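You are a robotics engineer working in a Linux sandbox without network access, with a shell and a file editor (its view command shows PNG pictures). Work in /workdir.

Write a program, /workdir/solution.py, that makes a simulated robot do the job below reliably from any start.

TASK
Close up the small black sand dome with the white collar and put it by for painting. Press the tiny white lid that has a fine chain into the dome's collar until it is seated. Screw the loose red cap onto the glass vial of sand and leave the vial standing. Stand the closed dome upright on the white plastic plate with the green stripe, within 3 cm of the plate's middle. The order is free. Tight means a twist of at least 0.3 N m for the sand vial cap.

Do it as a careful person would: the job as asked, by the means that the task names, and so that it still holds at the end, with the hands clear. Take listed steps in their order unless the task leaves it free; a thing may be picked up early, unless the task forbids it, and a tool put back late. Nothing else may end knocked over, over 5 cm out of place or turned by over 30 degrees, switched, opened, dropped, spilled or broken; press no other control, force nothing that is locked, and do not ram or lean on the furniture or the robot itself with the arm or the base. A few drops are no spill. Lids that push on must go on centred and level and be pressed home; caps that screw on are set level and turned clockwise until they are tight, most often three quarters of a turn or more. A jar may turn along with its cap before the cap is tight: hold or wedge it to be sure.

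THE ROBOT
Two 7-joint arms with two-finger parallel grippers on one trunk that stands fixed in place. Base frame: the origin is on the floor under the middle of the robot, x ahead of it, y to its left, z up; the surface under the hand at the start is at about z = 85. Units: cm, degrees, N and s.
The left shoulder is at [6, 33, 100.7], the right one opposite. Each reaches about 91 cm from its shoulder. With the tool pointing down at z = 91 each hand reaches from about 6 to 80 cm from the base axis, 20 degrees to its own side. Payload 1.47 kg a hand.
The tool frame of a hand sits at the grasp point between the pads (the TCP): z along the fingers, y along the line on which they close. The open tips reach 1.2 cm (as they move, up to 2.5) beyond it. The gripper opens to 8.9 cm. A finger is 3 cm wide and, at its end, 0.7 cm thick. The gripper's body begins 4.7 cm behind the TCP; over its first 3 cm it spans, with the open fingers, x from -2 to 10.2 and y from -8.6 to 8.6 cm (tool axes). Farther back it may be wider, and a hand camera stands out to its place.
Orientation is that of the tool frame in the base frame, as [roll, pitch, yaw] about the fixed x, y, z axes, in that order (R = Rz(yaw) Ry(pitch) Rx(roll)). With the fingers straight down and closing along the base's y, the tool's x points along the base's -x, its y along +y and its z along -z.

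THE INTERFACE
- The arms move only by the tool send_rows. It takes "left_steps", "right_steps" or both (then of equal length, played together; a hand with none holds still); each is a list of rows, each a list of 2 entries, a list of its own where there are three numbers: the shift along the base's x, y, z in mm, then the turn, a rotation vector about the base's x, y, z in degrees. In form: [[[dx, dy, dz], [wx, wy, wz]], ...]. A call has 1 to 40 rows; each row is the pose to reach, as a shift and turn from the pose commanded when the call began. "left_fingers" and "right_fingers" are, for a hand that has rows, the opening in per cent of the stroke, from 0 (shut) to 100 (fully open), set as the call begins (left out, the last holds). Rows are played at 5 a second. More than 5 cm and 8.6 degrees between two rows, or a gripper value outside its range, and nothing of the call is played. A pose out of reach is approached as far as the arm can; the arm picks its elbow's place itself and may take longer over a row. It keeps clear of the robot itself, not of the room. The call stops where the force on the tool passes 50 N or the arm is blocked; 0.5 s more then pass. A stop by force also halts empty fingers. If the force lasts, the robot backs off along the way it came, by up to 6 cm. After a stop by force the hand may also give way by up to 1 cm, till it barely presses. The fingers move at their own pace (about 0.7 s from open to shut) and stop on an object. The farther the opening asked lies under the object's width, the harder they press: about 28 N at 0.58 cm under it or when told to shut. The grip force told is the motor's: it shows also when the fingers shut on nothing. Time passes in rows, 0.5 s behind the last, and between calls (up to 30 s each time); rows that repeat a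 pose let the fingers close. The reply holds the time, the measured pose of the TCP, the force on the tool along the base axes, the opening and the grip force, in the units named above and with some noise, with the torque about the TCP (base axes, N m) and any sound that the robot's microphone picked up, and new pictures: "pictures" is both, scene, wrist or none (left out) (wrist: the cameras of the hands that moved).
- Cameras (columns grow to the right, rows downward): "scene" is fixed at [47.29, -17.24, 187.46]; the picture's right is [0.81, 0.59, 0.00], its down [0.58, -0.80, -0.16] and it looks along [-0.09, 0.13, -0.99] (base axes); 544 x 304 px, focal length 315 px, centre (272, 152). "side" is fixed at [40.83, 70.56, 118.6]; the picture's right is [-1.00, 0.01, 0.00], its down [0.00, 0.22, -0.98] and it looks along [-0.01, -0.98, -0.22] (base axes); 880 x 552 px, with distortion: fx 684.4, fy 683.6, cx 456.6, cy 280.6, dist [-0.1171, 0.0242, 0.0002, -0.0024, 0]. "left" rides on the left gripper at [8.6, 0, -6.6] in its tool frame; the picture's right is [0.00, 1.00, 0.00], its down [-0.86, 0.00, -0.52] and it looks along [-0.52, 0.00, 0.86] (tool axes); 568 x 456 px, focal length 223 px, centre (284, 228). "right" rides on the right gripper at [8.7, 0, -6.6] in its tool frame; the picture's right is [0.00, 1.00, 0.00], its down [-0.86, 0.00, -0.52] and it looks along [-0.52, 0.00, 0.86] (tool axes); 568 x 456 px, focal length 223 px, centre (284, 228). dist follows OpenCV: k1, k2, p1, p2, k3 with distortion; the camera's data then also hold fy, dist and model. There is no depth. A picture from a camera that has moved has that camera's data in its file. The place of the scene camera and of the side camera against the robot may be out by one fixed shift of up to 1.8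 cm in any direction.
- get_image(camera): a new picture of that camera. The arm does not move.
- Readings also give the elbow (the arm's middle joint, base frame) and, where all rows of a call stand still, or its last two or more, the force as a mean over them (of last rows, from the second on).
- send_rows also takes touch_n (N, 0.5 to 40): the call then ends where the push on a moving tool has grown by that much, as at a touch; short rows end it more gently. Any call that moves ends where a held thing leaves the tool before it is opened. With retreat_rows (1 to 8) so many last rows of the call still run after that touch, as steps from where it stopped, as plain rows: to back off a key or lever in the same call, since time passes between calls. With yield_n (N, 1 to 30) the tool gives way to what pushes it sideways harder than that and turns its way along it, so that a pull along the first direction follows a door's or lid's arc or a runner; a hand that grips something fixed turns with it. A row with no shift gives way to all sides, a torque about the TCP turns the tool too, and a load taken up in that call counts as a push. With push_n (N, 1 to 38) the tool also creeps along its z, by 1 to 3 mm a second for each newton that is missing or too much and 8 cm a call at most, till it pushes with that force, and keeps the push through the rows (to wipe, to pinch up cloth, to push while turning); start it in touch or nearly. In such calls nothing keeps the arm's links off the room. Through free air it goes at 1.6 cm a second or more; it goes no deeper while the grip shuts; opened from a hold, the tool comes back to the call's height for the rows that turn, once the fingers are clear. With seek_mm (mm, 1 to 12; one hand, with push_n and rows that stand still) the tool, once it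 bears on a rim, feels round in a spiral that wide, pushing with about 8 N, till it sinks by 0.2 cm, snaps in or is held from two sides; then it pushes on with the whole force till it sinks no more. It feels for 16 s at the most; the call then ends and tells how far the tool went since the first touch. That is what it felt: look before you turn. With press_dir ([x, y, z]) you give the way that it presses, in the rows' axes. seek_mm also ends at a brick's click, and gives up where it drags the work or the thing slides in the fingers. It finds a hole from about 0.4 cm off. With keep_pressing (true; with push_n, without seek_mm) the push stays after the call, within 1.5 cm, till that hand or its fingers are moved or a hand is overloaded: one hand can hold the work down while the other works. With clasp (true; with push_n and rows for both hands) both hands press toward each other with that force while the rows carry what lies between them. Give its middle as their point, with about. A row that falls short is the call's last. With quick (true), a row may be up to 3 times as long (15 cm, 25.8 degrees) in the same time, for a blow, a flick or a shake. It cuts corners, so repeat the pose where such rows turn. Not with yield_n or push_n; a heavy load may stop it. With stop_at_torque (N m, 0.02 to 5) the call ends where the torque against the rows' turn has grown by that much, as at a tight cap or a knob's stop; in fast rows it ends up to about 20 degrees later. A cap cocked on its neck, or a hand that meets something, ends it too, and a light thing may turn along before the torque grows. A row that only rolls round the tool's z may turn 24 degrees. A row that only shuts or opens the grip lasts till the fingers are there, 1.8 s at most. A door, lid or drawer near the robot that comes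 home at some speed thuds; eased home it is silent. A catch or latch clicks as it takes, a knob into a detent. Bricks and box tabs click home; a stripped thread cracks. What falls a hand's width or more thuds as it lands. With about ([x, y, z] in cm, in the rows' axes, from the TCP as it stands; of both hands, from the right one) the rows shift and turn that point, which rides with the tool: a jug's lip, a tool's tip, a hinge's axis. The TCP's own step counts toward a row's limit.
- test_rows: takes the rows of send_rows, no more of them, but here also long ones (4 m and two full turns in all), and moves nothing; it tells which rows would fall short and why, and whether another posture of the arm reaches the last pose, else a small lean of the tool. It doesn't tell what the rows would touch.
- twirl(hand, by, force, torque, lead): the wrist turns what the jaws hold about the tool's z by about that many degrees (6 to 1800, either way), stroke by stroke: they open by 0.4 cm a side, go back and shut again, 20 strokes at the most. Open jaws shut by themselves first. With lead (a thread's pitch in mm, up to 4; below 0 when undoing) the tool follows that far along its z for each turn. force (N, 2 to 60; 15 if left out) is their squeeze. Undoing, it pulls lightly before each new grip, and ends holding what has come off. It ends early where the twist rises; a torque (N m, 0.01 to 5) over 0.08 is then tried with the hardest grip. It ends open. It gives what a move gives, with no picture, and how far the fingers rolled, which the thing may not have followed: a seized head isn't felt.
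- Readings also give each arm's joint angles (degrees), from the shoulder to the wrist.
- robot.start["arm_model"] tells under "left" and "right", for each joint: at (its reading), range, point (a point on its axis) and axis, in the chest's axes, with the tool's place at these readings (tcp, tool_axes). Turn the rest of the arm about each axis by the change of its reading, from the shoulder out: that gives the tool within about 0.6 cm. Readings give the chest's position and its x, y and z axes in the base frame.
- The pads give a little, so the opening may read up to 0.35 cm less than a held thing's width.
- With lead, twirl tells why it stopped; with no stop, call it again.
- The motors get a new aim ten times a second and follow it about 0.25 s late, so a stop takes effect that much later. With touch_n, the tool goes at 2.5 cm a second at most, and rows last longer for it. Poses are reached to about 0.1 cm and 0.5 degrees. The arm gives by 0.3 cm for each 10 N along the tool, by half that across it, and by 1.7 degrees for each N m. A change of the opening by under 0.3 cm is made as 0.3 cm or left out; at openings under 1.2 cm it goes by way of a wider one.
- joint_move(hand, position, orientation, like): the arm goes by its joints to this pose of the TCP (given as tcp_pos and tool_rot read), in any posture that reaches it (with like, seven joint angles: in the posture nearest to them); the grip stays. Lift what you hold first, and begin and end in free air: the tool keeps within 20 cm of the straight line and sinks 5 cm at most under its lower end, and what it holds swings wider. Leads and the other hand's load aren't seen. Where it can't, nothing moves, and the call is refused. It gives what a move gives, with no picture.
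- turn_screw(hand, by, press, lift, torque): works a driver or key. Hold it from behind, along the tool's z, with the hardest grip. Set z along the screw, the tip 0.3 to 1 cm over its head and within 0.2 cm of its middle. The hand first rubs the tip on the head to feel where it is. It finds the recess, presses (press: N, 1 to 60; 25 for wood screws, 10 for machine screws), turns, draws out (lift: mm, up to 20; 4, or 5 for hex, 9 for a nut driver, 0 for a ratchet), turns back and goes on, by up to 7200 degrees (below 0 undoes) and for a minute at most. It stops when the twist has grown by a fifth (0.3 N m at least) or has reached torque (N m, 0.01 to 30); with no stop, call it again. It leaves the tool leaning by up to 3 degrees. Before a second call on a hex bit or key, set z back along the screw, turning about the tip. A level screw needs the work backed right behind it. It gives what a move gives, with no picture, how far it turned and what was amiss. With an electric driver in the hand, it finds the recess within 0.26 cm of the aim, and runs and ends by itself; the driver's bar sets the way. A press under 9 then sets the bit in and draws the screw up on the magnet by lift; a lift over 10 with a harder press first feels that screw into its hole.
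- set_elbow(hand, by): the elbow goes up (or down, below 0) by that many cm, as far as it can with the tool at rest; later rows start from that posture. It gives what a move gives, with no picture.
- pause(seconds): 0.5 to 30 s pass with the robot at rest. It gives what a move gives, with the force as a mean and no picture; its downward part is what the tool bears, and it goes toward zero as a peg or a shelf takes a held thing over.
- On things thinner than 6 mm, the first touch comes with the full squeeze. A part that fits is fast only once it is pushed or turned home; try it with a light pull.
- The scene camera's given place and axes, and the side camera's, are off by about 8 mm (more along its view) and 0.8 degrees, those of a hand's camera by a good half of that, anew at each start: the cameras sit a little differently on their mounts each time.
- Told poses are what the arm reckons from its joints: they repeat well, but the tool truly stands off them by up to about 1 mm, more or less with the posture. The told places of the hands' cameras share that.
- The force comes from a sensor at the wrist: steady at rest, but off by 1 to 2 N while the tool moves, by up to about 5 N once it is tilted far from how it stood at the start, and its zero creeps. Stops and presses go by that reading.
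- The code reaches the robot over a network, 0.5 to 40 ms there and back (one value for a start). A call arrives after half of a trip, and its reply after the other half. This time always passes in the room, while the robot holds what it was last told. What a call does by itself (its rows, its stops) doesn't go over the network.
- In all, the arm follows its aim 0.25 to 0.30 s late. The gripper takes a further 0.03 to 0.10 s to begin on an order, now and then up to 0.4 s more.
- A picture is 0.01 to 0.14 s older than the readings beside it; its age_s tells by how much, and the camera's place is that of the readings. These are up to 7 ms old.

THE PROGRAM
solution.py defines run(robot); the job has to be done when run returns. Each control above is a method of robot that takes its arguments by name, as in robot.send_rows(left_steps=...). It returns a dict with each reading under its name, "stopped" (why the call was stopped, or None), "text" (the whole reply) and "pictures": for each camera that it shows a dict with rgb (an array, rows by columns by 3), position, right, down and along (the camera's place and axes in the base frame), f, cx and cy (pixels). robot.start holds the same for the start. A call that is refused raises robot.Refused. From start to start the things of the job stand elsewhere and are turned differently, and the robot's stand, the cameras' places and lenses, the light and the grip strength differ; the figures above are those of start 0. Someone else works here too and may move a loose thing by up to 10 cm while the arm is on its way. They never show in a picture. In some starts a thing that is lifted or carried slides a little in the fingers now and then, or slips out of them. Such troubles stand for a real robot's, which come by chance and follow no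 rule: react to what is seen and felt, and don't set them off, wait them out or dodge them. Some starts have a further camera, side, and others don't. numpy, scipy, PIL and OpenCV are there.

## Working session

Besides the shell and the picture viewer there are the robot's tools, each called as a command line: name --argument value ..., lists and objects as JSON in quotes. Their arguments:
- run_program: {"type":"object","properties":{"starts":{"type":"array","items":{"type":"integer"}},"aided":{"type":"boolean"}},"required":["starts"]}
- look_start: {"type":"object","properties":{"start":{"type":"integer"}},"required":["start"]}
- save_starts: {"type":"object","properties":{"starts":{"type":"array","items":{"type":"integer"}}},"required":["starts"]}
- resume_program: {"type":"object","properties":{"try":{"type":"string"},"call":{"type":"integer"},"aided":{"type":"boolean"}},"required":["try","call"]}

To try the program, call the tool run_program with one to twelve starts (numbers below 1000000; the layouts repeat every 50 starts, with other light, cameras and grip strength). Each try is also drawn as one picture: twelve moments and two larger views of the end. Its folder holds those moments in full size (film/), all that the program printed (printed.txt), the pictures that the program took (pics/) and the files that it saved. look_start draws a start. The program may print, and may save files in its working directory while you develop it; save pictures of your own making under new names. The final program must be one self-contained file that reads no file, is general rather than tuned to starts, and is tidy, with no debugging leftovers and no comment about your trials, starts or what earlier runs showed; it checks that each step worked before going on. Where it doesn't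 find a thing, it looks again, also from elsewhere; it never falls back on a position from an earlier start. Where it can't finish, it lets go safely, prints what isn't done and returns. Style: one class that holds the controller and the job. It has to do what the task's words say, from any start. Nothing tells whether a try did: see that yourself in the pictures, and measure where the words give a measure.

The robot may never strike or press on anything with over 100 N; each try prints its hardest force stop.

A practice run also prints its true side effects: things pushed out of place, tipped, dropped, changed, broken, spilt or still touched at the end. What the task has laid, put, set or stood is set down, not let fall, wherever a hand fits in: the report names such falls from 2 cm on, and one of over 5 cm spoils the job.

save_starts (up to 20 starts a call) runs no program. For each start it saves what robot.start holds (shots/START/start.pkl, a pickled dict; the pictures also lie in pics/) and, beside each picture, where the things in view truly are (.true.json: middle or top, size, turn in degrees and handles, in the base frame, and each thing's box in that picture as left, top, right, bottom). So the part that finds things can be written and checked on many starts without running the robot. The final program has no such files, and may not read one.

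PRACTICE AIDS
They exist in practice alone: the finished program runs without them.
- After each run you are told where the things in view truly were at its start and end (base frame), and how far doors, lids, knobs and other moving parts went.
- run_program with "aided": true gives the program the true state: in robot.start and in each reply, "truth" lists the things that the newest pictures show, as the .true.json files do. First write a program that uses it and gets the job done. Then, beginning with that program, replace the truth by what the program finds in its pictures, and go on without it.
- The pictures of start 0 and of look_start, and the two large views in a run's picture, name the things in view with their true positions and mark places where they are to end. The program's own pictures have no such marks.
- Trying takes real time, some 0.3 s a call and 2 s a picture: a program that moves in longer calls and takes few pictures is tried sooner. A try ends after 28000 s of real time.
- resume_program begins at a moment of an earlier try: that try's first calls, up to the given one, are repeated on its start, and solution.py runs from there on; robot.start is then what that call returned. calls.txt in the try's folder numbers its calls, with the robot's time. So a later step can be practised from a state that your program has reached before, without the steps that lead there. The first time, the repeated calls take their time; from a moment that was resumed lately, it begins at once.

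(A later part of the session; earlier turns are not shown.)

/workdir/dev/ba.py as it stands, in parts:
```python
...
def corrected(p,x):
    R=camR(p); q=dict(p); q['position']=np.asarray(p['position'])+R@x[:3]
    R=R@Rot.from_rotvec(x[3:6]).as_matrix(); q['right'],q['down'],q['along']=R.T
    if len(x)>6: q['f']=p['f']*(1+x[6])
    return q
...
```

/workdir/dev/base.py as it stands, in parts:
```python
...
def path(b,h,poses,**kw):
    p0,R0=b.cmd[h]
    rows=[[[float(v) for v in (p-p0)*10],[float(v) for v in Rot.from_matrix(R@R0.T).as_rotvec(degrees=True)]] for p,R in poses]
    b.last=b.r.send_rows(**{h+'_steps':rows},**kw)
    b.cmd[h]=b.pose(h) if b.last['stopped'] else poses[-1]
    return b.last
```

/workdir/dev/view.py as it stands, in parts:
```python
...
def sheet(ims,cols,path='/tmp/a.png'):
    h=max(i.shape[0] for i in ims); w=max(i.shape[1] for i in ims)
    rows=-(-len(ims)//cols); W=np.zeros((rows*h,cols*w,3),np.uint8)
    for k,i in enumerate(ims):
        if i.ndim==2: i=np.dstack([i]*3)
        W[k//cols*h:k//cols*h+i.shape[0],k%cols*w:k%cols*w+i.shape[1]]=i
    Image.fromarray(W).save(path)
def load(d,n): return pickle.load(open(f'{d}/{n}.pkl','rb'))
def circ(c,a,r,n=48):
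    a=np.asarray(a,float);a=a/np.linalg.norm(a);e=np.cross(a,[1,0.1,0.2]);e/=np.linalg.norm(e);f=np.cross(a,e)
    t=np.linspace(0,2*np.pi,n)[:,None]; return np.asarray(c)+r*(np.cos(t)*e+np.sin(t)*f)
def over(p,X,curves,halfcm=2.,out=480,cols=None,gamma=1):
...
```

resume_program --try "runs/012_start11" --call 56 --aided true

```text
start 11: the program ran to its end; ended at 160 s after 50 calls; force stops 0; side effects: sand dome/cap is still touched; picture: runs/015_start11/film.png
truly, at the start (base frame, cm): sand dome middle [39.6, -3.4, 87.2], turned 10.0 degrees; sand vial middle [47.6, -8.1, 88.3], turned -149.0 degrees; styrene plate middle [36.7, -29.1, 85.2], turned 84.0 degrees; brass wire offcut middle [56.0, -3.5, 85.2], turned -88.0 degrees; sand vial cap middle [51.0, -23.0, 85.5], turned -90.0 degrees; pin vice middle [56.7, -15.3, 85.4], turned 84.0 degrees; ruled memo pad middle [64.7, 13.5, 85.2], turned -128.0 degrees; steam dome middle [69.4, 10.6, 89.4], turned -124.0 degrees; red marking pen middle [63.7, 22.6, 85.3], turned 136.0 degrees; lid chain toggle middle [66.9, 15.4, 85.6], turned to -9.2 degrees (shut 0.0, open 110.0); needle file middle [56.7, 33.5, 85.1], turned -86.0 degrees; chained dome lid middle [68.6, 16.3, 86.0], turned 19.0 degrees; glue cap middle [72.2, 18.7, 92.0], turned -78.0 degrees; fine paint brush middle [59.9, -27.3, 85.3], turned 82.0 degrees; small parts bag middle [67.4, 21.4, 85.2]; glue bottle middle [72.2, 18.7, 89.1], turned -78.0 degrees
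truly, at the end (base frame, cm): sand dome middle [39.8, -3.2, 87.2], turned 8.0 degrees; sand vial middle [47.6, -8.1, 88.3], turned -149.0 degrees; styrene plate middle [36.7, -29.1, 85.2], turned 84.0 degrees; chained dome lid middle [40.0, -3.7, 90.7], turned 55.0 degrees; brass wire offcut middle [56.0, -3.5, 85.2], turned -88.0 degrees; pin vice middle [56.7, -15.3, 85.4], turned 84.0 degrees; sand vial cap middle [51.0, -23.0, 85.5], turned -90.0 degrees; ruled memo pad middle [64.7, 13.5, 85.2], turned -128.0 degrees; steam dome middle [69.4, 10.6, 89.4], turned -124.0 degrees; fine paint brush middle [59.9, -27.3, 85.3], turned 82.0 degrees; engine black jar lid middle [70.0, -18.0, 88.8], turned -90.0 degrees; engine black paint jar middle [70.0, -18.0, 87.0], turned -90.0 degrees; soft dusting brush middle [64.5, -29.0, 85.5], turned 96.0 degrees; red marking pen middle [63.7, 22.6, 85.3], turned 136.0 degrees; small parts bag middle [67.4, 21.4, 85.2]; sanding block middle [61.0, -45.0, 86.5], turned -82.0 degrees
truly, parts that move: lid chain toggle turns from 0 (shut) to 110 (open) degrees: -9.2 at the start, -9.2 to -9.2 on the way, -9.2 at the end
ome [39.8, -3.1, 87.2] 8.0 0
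     chained dome lid [39.8, -3.5, 90.0] 53.0 18
   [39.82, -3.48, 92.17] [180.0, -0.1, -90.3] F [-0.1, -0.1, 0.8] T [0.02, -0.01, -0.02] gap 1.44 16.9 t 103.5 []
depth 0.01
     sand dome [39.8, -3.1, 87.2] 8.0 0
     chained dome lid [39.9, -3.5, 89.8] 54.0 1
     sand dome [39.8, -3.1, 87.2] 8.0 0
     chained dome lid [39.8, -3.5, 90.7] 54.0 1
lat 0.15 0.3 touch depth -0.02
   [39.65, -4.22, 92.23] [179.8, 18.1, -90.1] F [0.2, 0.4, 0.5] T [-0.08, 0.03, -0.01] gap 1.44 17.0 t 114.3 []
     sand dome [39.8, -3.1, 87.2] 8.0 0
     chained dome lid [39.7, -3.5, 90.0] 53.0 18
   [39.68, -3.51, 92.19] [179.7, 0.1, -90.3] F [0.4, 0.1, 0.3] T [0.0, 0.05, -0.02] gap 1.44 17.0 t 116.8 []
depth -0.01
     sand dome [39.8, -3.1, 87.2] 8.0 0
     chained dome lid [39.7, -3.5, 89.8] 54.0 1
     sand dome [39.8, -3.1, 87.2] 8.0 0
     chained dome lid [39.7, -3.5, 90.7] 55.0 2
lat -0.15 0.3 touch depth -0.02
   [40.01, -4.24, 92.24] [179.7, 18.2, -90.2] F [0.0, 0.0, 0.5] T [-0.02, 0.02, -0.01] gap 1.44 16.6 t 127.0 []
     sand dome [39.8, -3.1, 87.2] 8.0 0
     chained dome lid [40.0, -3.6, 90.0] 53.0 17
   [40.02, -3.5, 92.21] [179.7, 0.1, -90.3] F [0.2, 0.2, 0.4] T [-0.02, 0.05, -0.01] gap 1.44 16.6 t 129.6 []
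depth 0.01
     sand dome [39.8, -3.2, 87.2] 8.0 0
     chained dome lid [40.0, -3.5, 89.8] 54.0 2
     sand dome [39.8, -3.2, 87.2] 8.0 0
     chained dome lid [40.0, -3.5, 90.7] 55.0 2
lat 0.22 0.4 touch depth -0.03
   [39.52, -4.26, 92.25] [179.9, 18.2, -90.0] F [0.2, 0.2, 0.5] T [-0.05, 0.03, -0.01] gap 1.44 16.7 t 140.3 []
     sand dome [39.8, -3.2, 87.2] 8.0 0
     chained dome lid [39.6, -3.6, 90.0] 53.0 16
   [39.55, -3.54, 92.18] [-179.6, 0.0, -90.0] F [0.0, 0.3, 0.5] T [-0.04, 0.0, -0.01] gap 1.44 16.6 t 142.9 []
depth 0.01
     sand dome [39.8, -3.2, 87.2] 8.0 0
     chained dome lid [39.6, -3.6, 89.8] 54.0 2
     sand dome [39.8, -3.2, 87.2] 8.0 0
     chained dome lid [39.6, -3.6, 90.7] 54.0 3
lat -0.22 0.2 touch depth -0.05
   [39.99, -4.42, 92.21] [-179.9, 18.0, -90.3] F [0.1, 0.3, 0.4] T [-0.06, 0.03, 0.0] gap 1.44 16.4 t 153.2 []
     sand dome [39.8, -3.2, 87.2] 8.0 0
     chained dome lid [40.0, -3.8, 90.0] 53.0 16
   [40.02, -3.67, 92.16] [179.9, 0.2, -90.3] F [-0.1, 0.3, 0.4] T [-0.04, -0.01, -0.02] gap 1.44 16.8 t 155.7 []
depth 0.04
     sand dome [39.8, -3.2, 87.2] 8.0 0
     chained dome lid [40.0, -3.7, 89.8] 54.0 2
     sand dome [39.8, -3.2, 87.2] 8.0 0
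     chained dome lid [40.0, -3.7, 90.7] 55.0 3
```

```bash
cd /workdir; ls; ls dev runs; cat dev/base.py; cat dev/e10.py
```

```text
dev
lst.py
pics
runs
shots
solution.py
start0
dev:
ba.py
base.py
e1.py
e10.py
e2.py
e3.py
e4.py
e5.py
e6.py
e7.py
e8.py
e9.py
geo.py
view.py
x11.npy

runs:
003_start11
004_start0
005_start11
006_start11
007_start11
008_start11
009_start11
010_start11
011_start11
012_start11
013_start11
014_start11
015_start11
import numpy as np, pickle, json
from scipy.spatial.transform import Rotation as Rot
def unit(v):
    v=np.asarray(v,float); return v/np.linalg.norm(v)
def frame(z,x):
    z=unit(z); x=np.asarray(x,float); x=unit(x-z*(x@z)); return np.column_stack([x,np.cross(z,x),z])
def down(yaw=0,lean=0):
    R=Rot.from_euler('z',yaw,degrees=True)*Rot.from_euler('y',-lean,degrees=True)
    return R.as_matrix()@np.diag([-1.,1,-1])
class B:
    def __init__(s,robot):
        s.r=robot; s.last=robot.start; s.n=0; s.verbose=0; s.cmd={h:s.pose(h) for h in('left','right')}
    def pose(s,h):
        return np.array(s.last[h+'_tcp_pos'],float), Rot.from_euler('xyz',s.last[h+'_tool_rot'],degrees=True).as_matrix()
    def move(s,h,p=None,R=None,fingers=None,step=4.0,ang=8.0,hold=1,**kw):
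        p0,R0=s.cmd[h]
        p=p0 if p is None else np.asarray(p,float); R=R0 if R is None else R
        d=p-p0; w=Rot.from_matrix(R@R0.T).as_rotvec(degrees=True)
        n=int(max(1,np.ceil(np.linalg.norm(d)/step),np.ceil(np.linalg.norm(w)/ang)))
        rows=[[list(map(float,d*10*k/n)),list(map(float,w*k/n))] for k in range(1,n+1)]
        rows+=[rows[-1]]*hold
        a={h+'_steps':rows[:40]}
        if fingers is not None: a[h+'_fingers']=fingers
        s.last=s.r.send_rows(**a,**kw)
        L=s.last
        s.cmd[h]=(p,R) if not L['stopped'] and np.linalg.norm(s.pose(h)[0]-p)<(.3 if not kw.get('push') else 9) else s.pose(h)
        if np.linalg.norm(L[h+'_contact_force'])>2.5 and not L['stopped']: s.cmd[h]=(p,R)
        ex={k:v for k,v in L.items() if not k.startswith(('stopped','left_','right_','chest','left joints','right joints')) and k not in('text','pictures','truth','clock','stopped')}
        if s.verbose or ex or (L['stopped'] and 'as was asked' not in L['stopped']): print('move',h,np.round(p,2),'->',L[h+'_tcp_pos'],'F',L[h+'_contact_force'],'gap',L[h+'_finger_gap'],L['stopped'] or '',ex or '')
        return s.last
    def shot(s,cam,name=None):
        r=s.r.get_image(camera=cam); p=r['pictures'][cam]
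        pickle.dump((p,r.get('truth'),{k:v for k,v in s.last.items() if k not in('pictures',)}),open(f'{name or s.n}.pkl','wb')); s.n+=1
        return r
def tipz(gap): return 1.2+np.sqrt(5.5**2-((gap-1.8)/2)**2)-4.2
def eul(R): return [float(v) for v in Rot.from_matrix(R).as_euler('xyz',degrees=True)]
def rz(a): return Rot.from_euler('z',a,degrees=True).as_matrix()
def rx(a): return Rot.from_euler('x',a,degrees=True).as_matrix()
def ry(a): return Rot.from_euler('y',a,degrees=True).as_matrix()
def pc(g): return float(g/8.89*100)
def aim(cam,target,roll):
    along=unit(np.subtract(target,cam)); d=unit(np.asarray(roll,float)-along*(along@roll))
    C=np.column_stack([np.cross(d,along),d,along]); Ct=np.array([[0,1,0],[-.856,0,-.517],[-.517,0,.856]]).T
    R=C@Ct.T; R=frame(R[:,2],R[:,0]); return np.asarray(cam)-R@[8.6,0,-6.6],R
def tr(r,*names):
    for t in r.get('truth') or []:
        if any(n in t['name'] for n in names): print('    ',t['name'],t['centre'],*[t[k] for k in ('yaw','tilt','axis','pivot','now') if k in t])
def get(r,n):
    for t in r.get('truth') or []:
        if n==t['name']: return t
def brief(r,h):
    skip=('left_','right_','chest','left joints','right joints','clock')
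    print('  ',r[h+'_tcp_pos'],r[h+'_tool_rot'],'F',r[h+'_contact_force'],'T',r[h+'_ft_torque'],'gap',r[h+'_finger_gap'],r[h+'_finger_force'],'t',r['clock'],[l for l in r['text'].split('\n') if not l.startswith(skip)])
    return r
STILL=[[0,0,0],[0,0,0]]
def path(b,h,poses,**kw):
    p0,R0=b.cmd[h]
    rows=[[[float(v) for v in (p-p0)*10],[float(v) for v in Rot.from_matrix(R@R0.T).as_rotvec(degrees=True)]] for p,R in poses]
    b.last=b.r.send_rows(**{h+'_steps':rows},**kw)
    b.cmd[h]=b.pose(h) if b.last['stopped'] else poses[-1]
    return b.last
def run(robot):
    b=B(robot); R=down(90); Z=np.array([0,0,1.])
    C=np.array([39.4,-3.4,0])
    b.move('left',C+Z*94,R,fingers=pc(2.4),hold=4)
    b.move('left',C+Z*92.18,R,step=.5,hold=2)
    b.move('left',None,None,fingers=pc(1.0),hold=5); brief(b.last,'left')
    b.move('left',C+Z*92.6,R,step=.5); r=b.shot('left'); tr(r,'dome lid','sand dome')
    E=np.array([.56,0,2.8]); e=R[:,0]; n=R[:,1]
    def at(p,al):
        Q=R@ry(-al); return p-Q@E,Q
    for lat,s0 in ((0,.3),(.15,.3),(-.15,.3),(.22,.4),(-.22,.2)):
        H=np.array(get(r,'sand dome')['centre']); H[2]=89.38
        q=H+e*(.56-s0)+n*lat
        b.move('left',*at(q+Z*.3,18),step=.5,ang=4,hold=2)
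        b.move('left',*at(q-Z*.3,18),step=.05,touch_n=1,hold=0)
        p,Q=b.pose('left'); z=(p+Q@E)[2]; q[2]=z
        print('lat',lat,s0,'touch depth',round(89.38-z,2))
        path(b,'left',[at(q+e*.55*k-Z*.04*k,18) for k in np.linspace(.1,1,10)]); q=q+e*.55-Z*.04
        brief(b.last,'left'); r=b.shot('left'); tr(r,'dome lid','sand dome')
        path(b,'left',[at(q+e*.15*k,18*(1-k)) for k in np.linspace(.1,1,10)]); q=q+e*.15
        brief(b.last,'left')
        b.move('left',*at(q-Z*.5,0),step=.05,touch_n=2,hold=0)
        p,Q=b.pose('left'); print('depth',round(89.38-(p+Q@E)[2],2)); r=b.shot('left'); tr(r,'dome lid','sand dome')
        b.move('left',p+Z*.9,R,step=.1); r=b.shot('left'); tr(r,'dome lid','sand dome')
```

```bash
cd /workdir; cat dev/view.py; cat dev/ba.py; cat dev/geo.py; cat lst.py
```

```text
import sys,pickle,numpy as np,cv2
from PIL import Image
def proj(p,X):
    d=np.asarray(X,float)-p['position']; z=d@p['along']
    return np.stack([p['cx']+p['f']*(d@p['right'])/z,p['cy']+p['f']*(d@p['down'])/z],-1)
def crop(p,X,half=40,out=480):
    u,v=proj(p,X); k=out/(2*half)
    M=np.array([[k,0,out/2-k*u],[0,k,out/2-k*v]])
    return cv2.warpAffine(p['rgb'],M,(out,out),flags=cv2.INTER_CUBIC)
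def sheet(ims,cols,path='/tmp/a.png'):
    h=max(i.shape[0] for i in ims); w=max(i.shape[1] for i in ims)
    rows=-(-len(ims)//cols); W=np.zeros((rows*h,cols*w,3),np.uint8)
    for k,i in enumerate(ims):
        if i.ndim==2: i=np.dstack([i]*3)
        W[k//cols*h:k//cols*h+i.shape[0],k%cols*w:k%cols*w+i.shape[1]]=i
    Image.fromarray(W).save(path)
def load(d,n): return pickle.load(open(f'{d}/{n}.pkl','rb'))
def circ(c,a,r,n=48):
    a=np.asarray(a,float);a=a/np.linalg.norm(a);e=np.cross(a,[1,0.1,0.2]);e/=np.linalg.norm(e);f=np.cross(a,e)
    t=np.linspace(0,2*np.pi,n)[:,None]; return np.asarray(c)+r*(np.cos(t)*e+np.sin(t)*f)
def over(p,X,curves,halfcm=2.,out=480,cols=None,gamma=1):
    z=(np.asarray(X)-p['position'])@p['along']; half=halfcm*p['f']/z
    u,v=proj(p,X); k=out/(2*half)
    M=np.array([[k,0,out/2-k*(u-.5)],[0,k,out/2-k*(v-.5)]])
    im=cv2.warpAffine(p['rgb'],M,(out,out),flags=cv2.INTER_CUBIC)
    if gamma!=1: im=(255*(im/255.)**gamma).astype(np.uint8)
    for n,c in enumerate(curves):
        q=(proj(p,np.atleast_2d(c))-[u,v])*k+out/2
        col=[(255,0,0),(0,255,0),(0,128,255),(255,255,0),(255,0,255),(0,255,255)][n%6]
        if len(q)==1: cv2.circle(im,tuple(q[0].round().astype(int)),2,col,-1)
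        else:
            for w in q: cv2.circle(im,tuple((w*16).round().astype(int)),14,col,-1,cv2.LINE_AA,4)
    return im
def ortho(p,x0,x1,y0,y1,z,k=20,grid=5):
    X,Y=np.meshgrid(np.arange(x1,x0,-1/k),np.arange(y1,y0,-1/k),indexing='ij')
    uv=(proj(p,np.stack([X,Y,np.full_like(X,z)],-1))-.5).astype(np.float32)
    im=cv2.remap(p['rgb'],uv[...,0],uv[...,1],cv2.INTER_CUBIC)
    if grid:
        for a in np.arange(np.ceil(x0/grid)*grid,x1,grid):
            for b in np.arange(np.ceil(y0/grid)*grid,y1,grid):
                q=(int((y1-b)*k),int((x1-a)*k)); cv2.circle(im,q,2,(255,0,0),-1)
                if a%10==0 and b%10==0: cv2.putText(im,f'{a:.0f},{b:.0f}',q,0,.4,(0,0,255),1)
    return im
from scipy.spatial.transform import Rotation as Rot
def tipz(gap): return 1.2+np.sqrt(5.5**2-((gap-1.8)/2)**2)-4.2
def pose(L,h='left'): return np.array(L[h+'_tcp_pos']),Rot.from_euler('xyz',L[h+'_tool_rot'],degrees=True).as_matrix()
def pads(L,h='left'):
    T,R=pose(L,h);g=L[h+'_finger_gap'];t=tipz(g)-.15
    return [np.array([[u,s*(g/2),t] for u in np.linspace(-1.5,1.5,16)]+[[u,s*g/2,t-w] for u in(-1.5,1.5) for w in np.linspace(0,3,16)])@R.T+T for s in(-1,1)]
import numpy as np, cv2, itertools
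from scipy.spatial.transform import Rotation as Rot
from scipy.optimize import least_squares
def camR(p): 
    M=np.column_stack([p['right'],p['down'],p['along']]).astype(float)
    U,_,V=np.linalg.svd(M); return U@V
def corrected(p,x):
    R=camR(p); q=dict(p); q['position']=np.asarray(p['position'])+R@x[:3]
    R=R@Rot.from_rotvec(x[3:6]).as_matrix(); q['right'],q['down'],q['along']=R.T
    if len(x)>6: q['f']=p['f']*(1+x[6])
    return q
def rays(p,uv):
    uv=np.atleast_2d(uv); d=np.column_stack([(uv[:,0]-p['cx'])/p['f'],(uv[:,1]-p['cy'])/p['f'],np.ones(len(uv))])@camR(p).T
    return d/np.linalg.norm(d,axis=1)[:,None]
def feats(p):
    g=cv2.cvtColor(p['rgb'],cv2.COLOR_RGB2GRAY); g=cv2.resize(g,None,fx=2,fy=2,interpolation=cv2.INTER_CUBIC)
    k,d=cv2.SIFT_create(4000,contrastThreshold=0.01,enable_precise_upscale=True).detectAndCompute(g,None)
    uv=(np.array([a.pt for a in k])+.5)/2-.5
    return uv,d
def calib(ps,usef=False,off=0.0):
    F=[feats(p) for p in ps]; M=[]
    for i,j in itertools.combinations(range(len(ps)),2):
        m=cv2.BFMatcher().knnMatch(F[i][1],F[j][1],k=2)
        m=[a for a,b in m if a.distance<.75*b.distance]
        a=F[i][0][[x.queryIdx for x in m]]; b=F[j][0][[x.trainIdx for x in m]]
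        k=np.linalg.norm(a-b,axis=1)>3
        if k.sum()>5 and np.linalg.norm(np.subtract(ps[i]['position'],ps[j]['position']))>1: M.append((i,j,a[k]+off,b[k]+off))
    def res(x,full=False):
        out=[]
        for i,j,a,b in M:
            p,q=corrected(ps[i],x),corrected(ps[j],x)
            r,s=rays(p,a),rays(q,b); t=q['position']-p['position']
            n1=np.cross(t,r); n2=np.cross(t,s)
            out.append(p['f']*np.einsum('ij,ij->i',n1,s)/np.sqrt((n1**2).sum(1)+(n2**2).sum(1)))
        return np.concatenate(out)
    x=np.zeros(7 if usef else 6)
    for sc in (3,1,.3):
        r=least_squares(res,x,loss='cauchy',f_scale=sc,x_scale=np.r_[1,1,1,.03,.03,.03,.03][:len(x)]); x=r.x
    e=res(x); print('n',len(e),'inl',(abs(e)<1).sum(),'med',np.median(abs(e[abs(e)<1])),'x',x[:3].round(3),np.degrees(x[3:6]).round(3),x[6:])
    return x
def tri(ps,uvs):
    A=np.zeros((3,3));b=np.zeros(3)
    for p,uv in zip(ps,uvs):
        d=rays(p,uv)[0];Q=np.eye(3)-np.outer(d,d);A+=Q;b+=Q@p['position']
    return np.linalg.solve(A,b)
import numpy as np
from scipy.spatial.transform import Rotation as Rot
def box(x0,x1,y0,y1,z0,z1,s=.25):
    g=[np.linspace(a,b,max(2,int(np.ceil(abs(b-a)/s))+1)) for a,b in((x0,x1),(y0,y1),(z0,z1))]
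    P=np.stack(np.meshgrid(*g,indexing='ij'),-1); m=np.ones(P.shape[:3],bool); m[1:-1,1:-1,1:-1]=False
    return P[m]
def tipz(gap): return 1.2+np.sqrt(5.5**2-((gap-1.8)/2)**2)-4.2
def hand(gap):
    g=gap/2;t=tipz(gap)
    f=[box(-1.5,1.5,g,g+.7,t-3.8,t),box(-.8,.8,g+.7,g+1.35,t-4.5,t-1.0),box(-1.4,1.4,g+.3,g+1.8,t-6.5,t-3.8,.4)]
    for k in np.linspace(0,1,12): f.append(box(-.6,.6,g+1.5+3.6*k,g+1.6+3.6*k,t-4.7-1.9*k,t-5.7-1.9*k,.4))
    f=np.vstack(f); f=np.vstack([f,f*[1,-1,1]])
    return np.vstack([f,box(-2.3,2.3,-5.1,5.1,-8,-4.6,.5),box(-3.7,3.7,-5,5,-17,-8,.7),box(-5.6,-3.3,-1.7,1.7,-12,-8.3,.5),box(7.4,11,-1.3,1.3,-10,-6.4,.5)])
def rev(P,c,prof):
    h=P[:,2]-85;r=np.hypot(P[:,0]-c[0],P[:,1]-c[1]);pr=np.array(prof)
    hs=np.linspace(pr[0,0],pr[-1,0],60);rs=np.interp(hs,pr[:,0],pr[:,1])
    return np.min(np.hypot(np.maximum(r[:,None]-rs,0),h[:,None]-hs),1)
def clear(P):
    return [rev(P,(72.2,18.7),[(0,1.5),(3.1,1.5),(4,.95),(5.3,.9),(5.4,.75),(8.7,.38)]).min(),
      rev(P,(69.3,10.4),[(0,3),(3,3),(5,2.8),(6.5,2.2),(7.4,.6),(8.5,.6)]).min()]
def floor(P):
    n=np.array([np.cos(np.radians(52)),np.sin(np.radians(52))])
    on=((P[:,:2]-[64.7,13.5])@n)<5.3
    return (P[:,2]-np.where(on,85.4,85)).min()
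import json,glob,sys,pickle
for s in sorted(int(p.split('/')[1]) for p in glob.glob('shots/*')):
    th={}
    for f in glob.glob(f'shots/{s}/pics/*.true.json'):
        for t in json.load(open(f))['things']:
            th.setdefault(t['name'],t).setdefault('cams',[])
            if 'box' in t: th[t['name']]['cams'].append(f.split('_')[-1].split('.')[0][:2])
    st=pickle.load(open(f'shots/{s}/start.pkl','rb'))
    print(s,'side' in st['pictures'],end=' ')
    for n,t in th.items():
        if any(k in n for k in sys.argv[1:]) or len(sys.argv)==1:
            print('|',n,*[v for k,v in t.items() if k not in('name','box')],end=' ')
    print()
```

View /workdir/start0/pics/000_side.png

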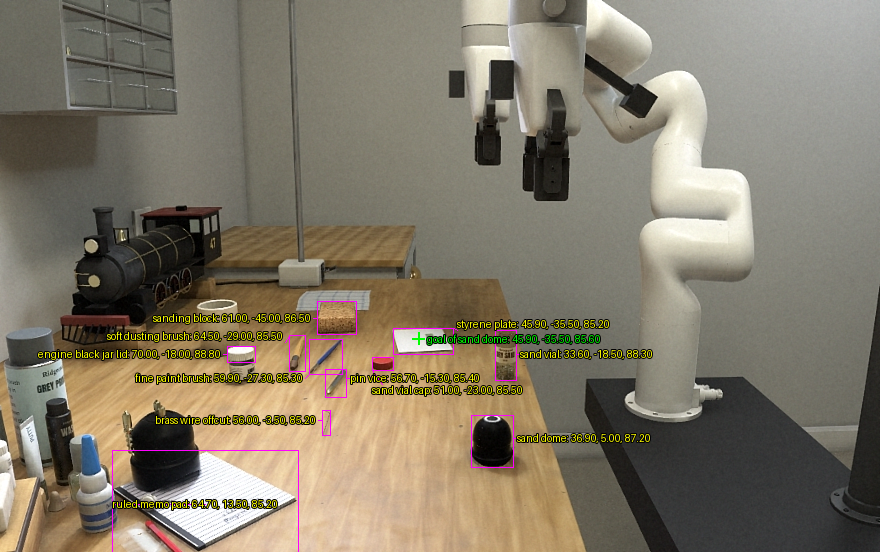

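```bash
cd /workdir; ls runs/015_start11 runs/015_start11/*/ | head -80; cat runs/015_start11/printed.txt; cat dev/e8.py dev/e9.py; cat dev/e4.py dev/e5.py dev/e6.py dev/e7.py
```

```text
runs/015_start11:
0.pkl
1.pkl
10.pkl
11.pkl
12.pkl
13.pkl
14.pkl
15.pkl
2.pkl
3.pkl
4.pkl
5.pkl
6.pkl
7.pkl
8.pkl
9.pkl
calls.txt
film
film.png
pics
printed.txt
solution.py

runs/015_start11/film/:
00_86s.png
01_94s.png
02_101s.png
03_108s.png
04_114s.png
05_121s.png
06_127s.png
07_134s.png
08_143s.png
09_151s.png
10_160s.png
11_160s.png

runs/015_start11/pics/:
079_left.json
079_left.png
084_left.json
084_left.png
087_left.json
087_left.png
090_left.json
090_left.png
095_left.json
095_left.png
098_left.json
098_left.png
101_left.json
101_left.png
106_left.json
106_left.png
109_left.json
109_left.png
112_left.json
112_left.png
116_left.json
116_left.png
120_left.json
120_left.png
122_left.json
122_left.png
127_left.json
127_left.png
130_left.json
130_left.png
133_left.json
133_left.png
   [39.42, -3.4, 92.17] [179.6, 0.3, -89.8] F [-0.1, 0.1, 0.5] T [-0.02, -0.01, -0.01] gap 1.44 16.5 t 93.6 []
     sand dome [39.8, -3.1, 87.2] 8.0 0
     chained dome lid [39.5, -3.4, 90.2] 54.0 1
lat 0 0.3 touch depth -0.03
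   [39.78, -4.24, 92.22] [179.9, 18.2, -90.2] F [0.4, 0.2, 0.6] T [-0.05, 0.06, 0.01] gap 1.44 16.7 t 101.0 []
     sand dome [39.8, -3.1, 87.2] 8.0 0
     chained dome lid [39.8, -3.5, 90.0] 53.0 18
   [39.82, -3.48, 92.17] [180.0, -0.1, -90.3] F [-0.1, -0.1, 0.8] T [0.02, -0.01, -0.02] gap 1.44 16.9 t 103.5 []
depth 0.01
     sand dome [39.8, -3.1, 87.2] 8.0 0
     chained dome lid [39.9, -3.5, 89.8] 54.0 1
     sand dome [39.8, -3.1, 87.2] 8.0 0
     chained dome lid [39.8, -3.5, 90.7] 54.0 1
lat 0.15 0.3 touch depth -0.02
   [39.65, -4.22, 92.23] [179.8, 18.1, -90.1] F [0.2, 0.4, 0.5] T [-0.08, 0.03, -0.01] gap 1.44 17.0 t 114.3 []
     sand dome [39.8, -3.1, 87.2] 8.0 0
     chained dome lid [39.7, -3.5, 90.0] 53.0 18
   [39.68, -3.51, 92.19] [179.7, 0.1, -90.3] F [0.4, 0.1, 0.3] T [0.0, 0.05, -0.02] gap 1.44 17.0 t 116.8 []
depth -0.01
     sand dome [39.8, -3.1, 87.2] 8.0 0
     chained dome lid [39.7, -3.5, 89.8] 54.0 1
     sand dome [39.8, -3.1, 87.2] 8.0 0
     chained dome lid [39.7, -3.5, 90.7] 55.0 2
lat -0.15 0.3 touch depth -0.02
   [40.01, -4.24, 92.24] [179.7, 18.2, -90.2] F [0.0, 0.0, 0.5] T [-0.02, 0.02, -0.01] gap 1.44 16.6 t 127.0 []
     sand dome [39.8, -3.1, 87.2] 8.0 0
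     chained dome lid [40.0, -3.6, 90.0] 53.0 17
   [40.02, -3.5, 92.21] [179.7, 0.1, -90.3] F [0.2, 0.2, 0.4] T [-0.02, 0.05, -0.01] gap 1.44 16.6 t 129.6 []
depth 0.01
     sand dome [39.8, -3.2, 87.2] 8.0 0
     chained dome lid [40.0, -3.5, 89.8] 54.0 2
     sand dome [39.8, -3.2, 87.2] 8.0 0
     chained dome lid [40.0, -3.5, 90.7] 55.0 2
lat 0.22 0.4 touch depth -0.03
   [39.52, -4.26, 92.25] [179.9, 18.2, -90.0] F [0.2, 0.2, 0.5] T [-0.05, 0.03, -0.01] gap 1.44 16.7 t 140.3 []
     sand dome [39.8, -3.2, 87.2] 8.0 0
     chained dome lid [39.6, -3.6, 90.0] 53.0 16
   [39.55, -3.54, 92.18] [-179.6, 0.0, -90.0] F [0.0, 0.3, 0.5] T [-0.04, 0.0, -0.01] gap 1.44 16.6 t 142.9 []
depth 0.01
     sand dome [39.8, -3.2, 87.2] 8.0 0
     chained dome lid [39.6, -3.6, 89.8] 54.0 2
     sand dome [39.8, -3.2, 87.2] 8.0 0
     chained dome lid [39.6, -3.6, 90.7] 54.0 3
lat -0.22 0.2 touch depth -0.05
   [39.99, -4.42, 92.21] [-179.9, 18.0, -90.3] F [0.1, 0.3, 0.4] T [-0.06, 0.03, 0.0] gap 1.44 16.4 t 153.2 []
     sand dome [39.8, -3.2, 87.2] 8.0 0
     chained dome lid [40.0, -3.8, 90.0] 53.0 16
   [40.02, -3.67, 92.16] [179.9, 0.2, -90.3] F [-0.1, 0.3, 0.4] T [-0.04, -0.01, -0.02] gap 1.44 16.8 t 155.7 []
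depth 0.04
     sand dome [39.8, -3.2, 87.2] 8.0 0
     chained dome lid [40.0, -3.7, 89.8] 54.0 2
     sand dome [39.8, -3.2, 87.2] 8.0 0
     chained dome lid [40.0, -3.7, 90.7] 55.0 3
def run(robot):
    b=B(robot)
    H=np.array([39.8,-3.1,89.4]); C=np.array([39.4,-3.4,0]); R=down(90); Z=np.array([0,0,1.])
    b.move('left',C+Z*94,R,fingers=pc(2.4),hold=4)
    b.move('left',C+Z*92.06,R,step=.5,hold=2)
    b.move('left',None,None,fingers=pc(1.25),hold=5); r=b.shot('left'); tr(r,'dome lid','sand dome'); brief(b.last,'left')
    b.move('left',C+Z*92.3,R,step=.5); r=b.shot('left'); tr(r,'dome lid','sand dome')
    P=np.r_[H[:2],92.3]
    for dx,dy in [(0,0),(.06,0),(.12,0),(.18,0),(-.06,0),(-.12,0),(-.18,0),(0,.06),(0,.12),(0,.18),(0,-.06),(0,-.12),(0,-.18)]:
        q=P+[dx,dy,0]
        b.move('left',q,R,step=.3,hold=2); a=b.pose('left')[0]
        b.move('left',q-Z*.65,R,step=.65/12,hold=0,touch_n=1.5); print(dx,dy,a,b.pose('left')[0],b.last['left_contact_force'])
        b.move('left',q,R,step=.3)
    r=b.shot('left'); tr(r,'dome lid','sand dome')
def run(robot):
    b=B(robot); R=down(90); Z=np.array([0,0,1.])
    b.move('left',[39.88,-3.2,92.15],R,step=.2)
    b.last=brief(robot.send_rows(left_steps=[STILL]*5,push_n=10,seek_mm=3),'left'); r=b.shot('left'); tr(r,'dome lid','sand dome')
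    b.cmd['left']=b.pose('left')
    b.move('left',None,None,fingers=pc(2.2),hold=4); brief(b.last,'left'); r=b.shot('left'); tr(r,'dome lid','sand dome')
    H=np.array(get(r,'sand dome')['centre'])+Z*2.2
    b.move('left',H+Z*4.5,R,step=1); tr(b.shot('left'),'dome lid','sand dome')
    b.move('left',H+[0,0,2.42+1.6],down(90),fingers=0,hold=3); 
    b.move('left',H+[0,0,2.42-.3],down(90),step=.08,touch_n=2); brief(b.last,'left'); tr(b.shot('left'),'dome lid','sand dome')
    p,R=b.pose('left')
    for k in range(1,9):
        b.last=brief(robot.send_rows(left_steps=[[[0,0,-2],[0,0,0]]]*3),'left')
    b.move('left',p+[0,0,5],R,step=1); tr(b.shot('left'),'dome lid','sand dome')
def run(robot):
    b=B(robot)
    for t in (1,2,4):
        b.last=robot.pause(seconds=t); tr(b.shot('left'),'chain')
    T,R=aim([50,-3,97],[56,8,95],[1,0,0.])
    T,R=aim([41,2,97.5],[52,3,95],[0,-1,0.])
    print(T,eul(R))
    b.move('right',[45,-15,105],R); print(b.last['right_joint angles'],b.last['right_elbow'])
    b.move('right',T,R,step=2,touch_n=3); tr(b.shot('right'),'chain'); print(b.last['right_joint angles'],b.last['right_elbow'])
    b.shot('side')
def run(robot):
    b=B(robot)
    b.move('right',[35,-40,115])
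    H=np.array([39.6,-3.4,89.4])
    p,R=b.pose('left')
    p=p+[H[0]-50.3,H[1]-8.05,0]
    b.move('left',p,R,step=1.5); 
    b.last=robot.pause(seconds=5)
    b.move('left',p-[0,0,3.6],R,step=1,hold=5); r=b.shot('left'); tr(r,'chain')
    t=get(r,'lid chain toggle'); c=np.array(t['centre']); u=unit(np.cross(t['axis'],[0,0,1])); print(u)
    p=b.pose('left')[0]+np.r_[(H+u*.5-c)[:2],0]
    for dz in (0,.5,.9,1.3,1.7,2.1,2.5):
        b.move('left',p-[0,0,dz],R,step=.1,hold=5); tr(b.shot('left'),'chain')
def run(robot):
    b=B(robot)
    H=np.array([39.6,-3.4,89.4])
    r=b.shot('left'); t=get(r,'lid chain toggle'); p,R=b.pose('left')
    off=p-np.array(t['centre']); u=unit([.68,-.73,0]); Z=np.array([0,0,1.])
    def to(r,z,**k):
        b.move('left',H+u*r+Z*z+off,R,**k); tr(b.shot('left'),'toggle')
    to(1.8,.6,step=.5,hold=3)
    to(1.8,-.3,step=.2)
    to(1.8,-.9,step=.2)
    to(1.4,1.3,step=.6,hold=0)
    to(-.5,1.2,step=.6,hold=0)
    to(-.4,.4,step=.2,hold=0)
    to(0,-.3,step=.2,hold=0)
    to(0,-1.2,step=.2)
    to(0,-1.9,step=.2)
def run(robot):
    b=B(robot); b.verbose=1
    H=np.array([39.6,-3.4,89.4])
    p,R=b.pose('left'); p=p+[.17,.1,0]
    b.move('left',p-[0,0,.5],R,step=.2); tr(b.shot('left'),'dome lid')
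    b.last=brief(robot.send_rows(left_steps=[STILL]*10,push_n=12,seek_mm=3,press_dir=[0,0,-1]),'left'); tr(b.shot('left'),'dome lid','sand dome')
    b.move('left',None,None,fingers=pc(2.2),hold=4); tr(b.shot('left'),'dome lid','sand dome')
    p,R=b.pose('left')
    b.move('left',p+[0,0,3],R,step=1); tr(b.shot('left'),'dome lid','sand dome')
    b.move('left',H+[0,0,2.42+1.6],down(90),fingers=0,hold=3); 
    b.move('left',H+[0,0,2.42-.3],down(90),step=.08,touch_n=2); tr(b.shot('left'),'dome lid','sand dome')
    p,R=b.pose('left')
    for k in range(1,9):
        b.last=brief(robot.send_rows(left_steps=[[[0,0,-2],[0,0,0]]]*3),'left')
    b.move('left',p+[0,0,4],R,step=1); tr(b.shot('left'),'dome lid','sand dome')
```

```bash
cd /workdir; cat > /tmp/v.py <<'E'
import sys; sys.path.insert(0,'dev')
from view import *; from ba import corrected
x=np.load('dev/x11.npy'); ims=[]
for n in range(0,6):
    p,t,L=load('runs/015_start11',n); p=corrected(p,x)
    H=np.array([39.8,-3.1,89.38])
    ims.append(over(p,H,[circ(H,[0,0,1],.575,16),circ(H,[0,0,1],.95,16)],halfcm=2.0,gamma=.7))
sheet(ims,3)
E
python3 /tmp/v.py
```

```text
(no output)
```

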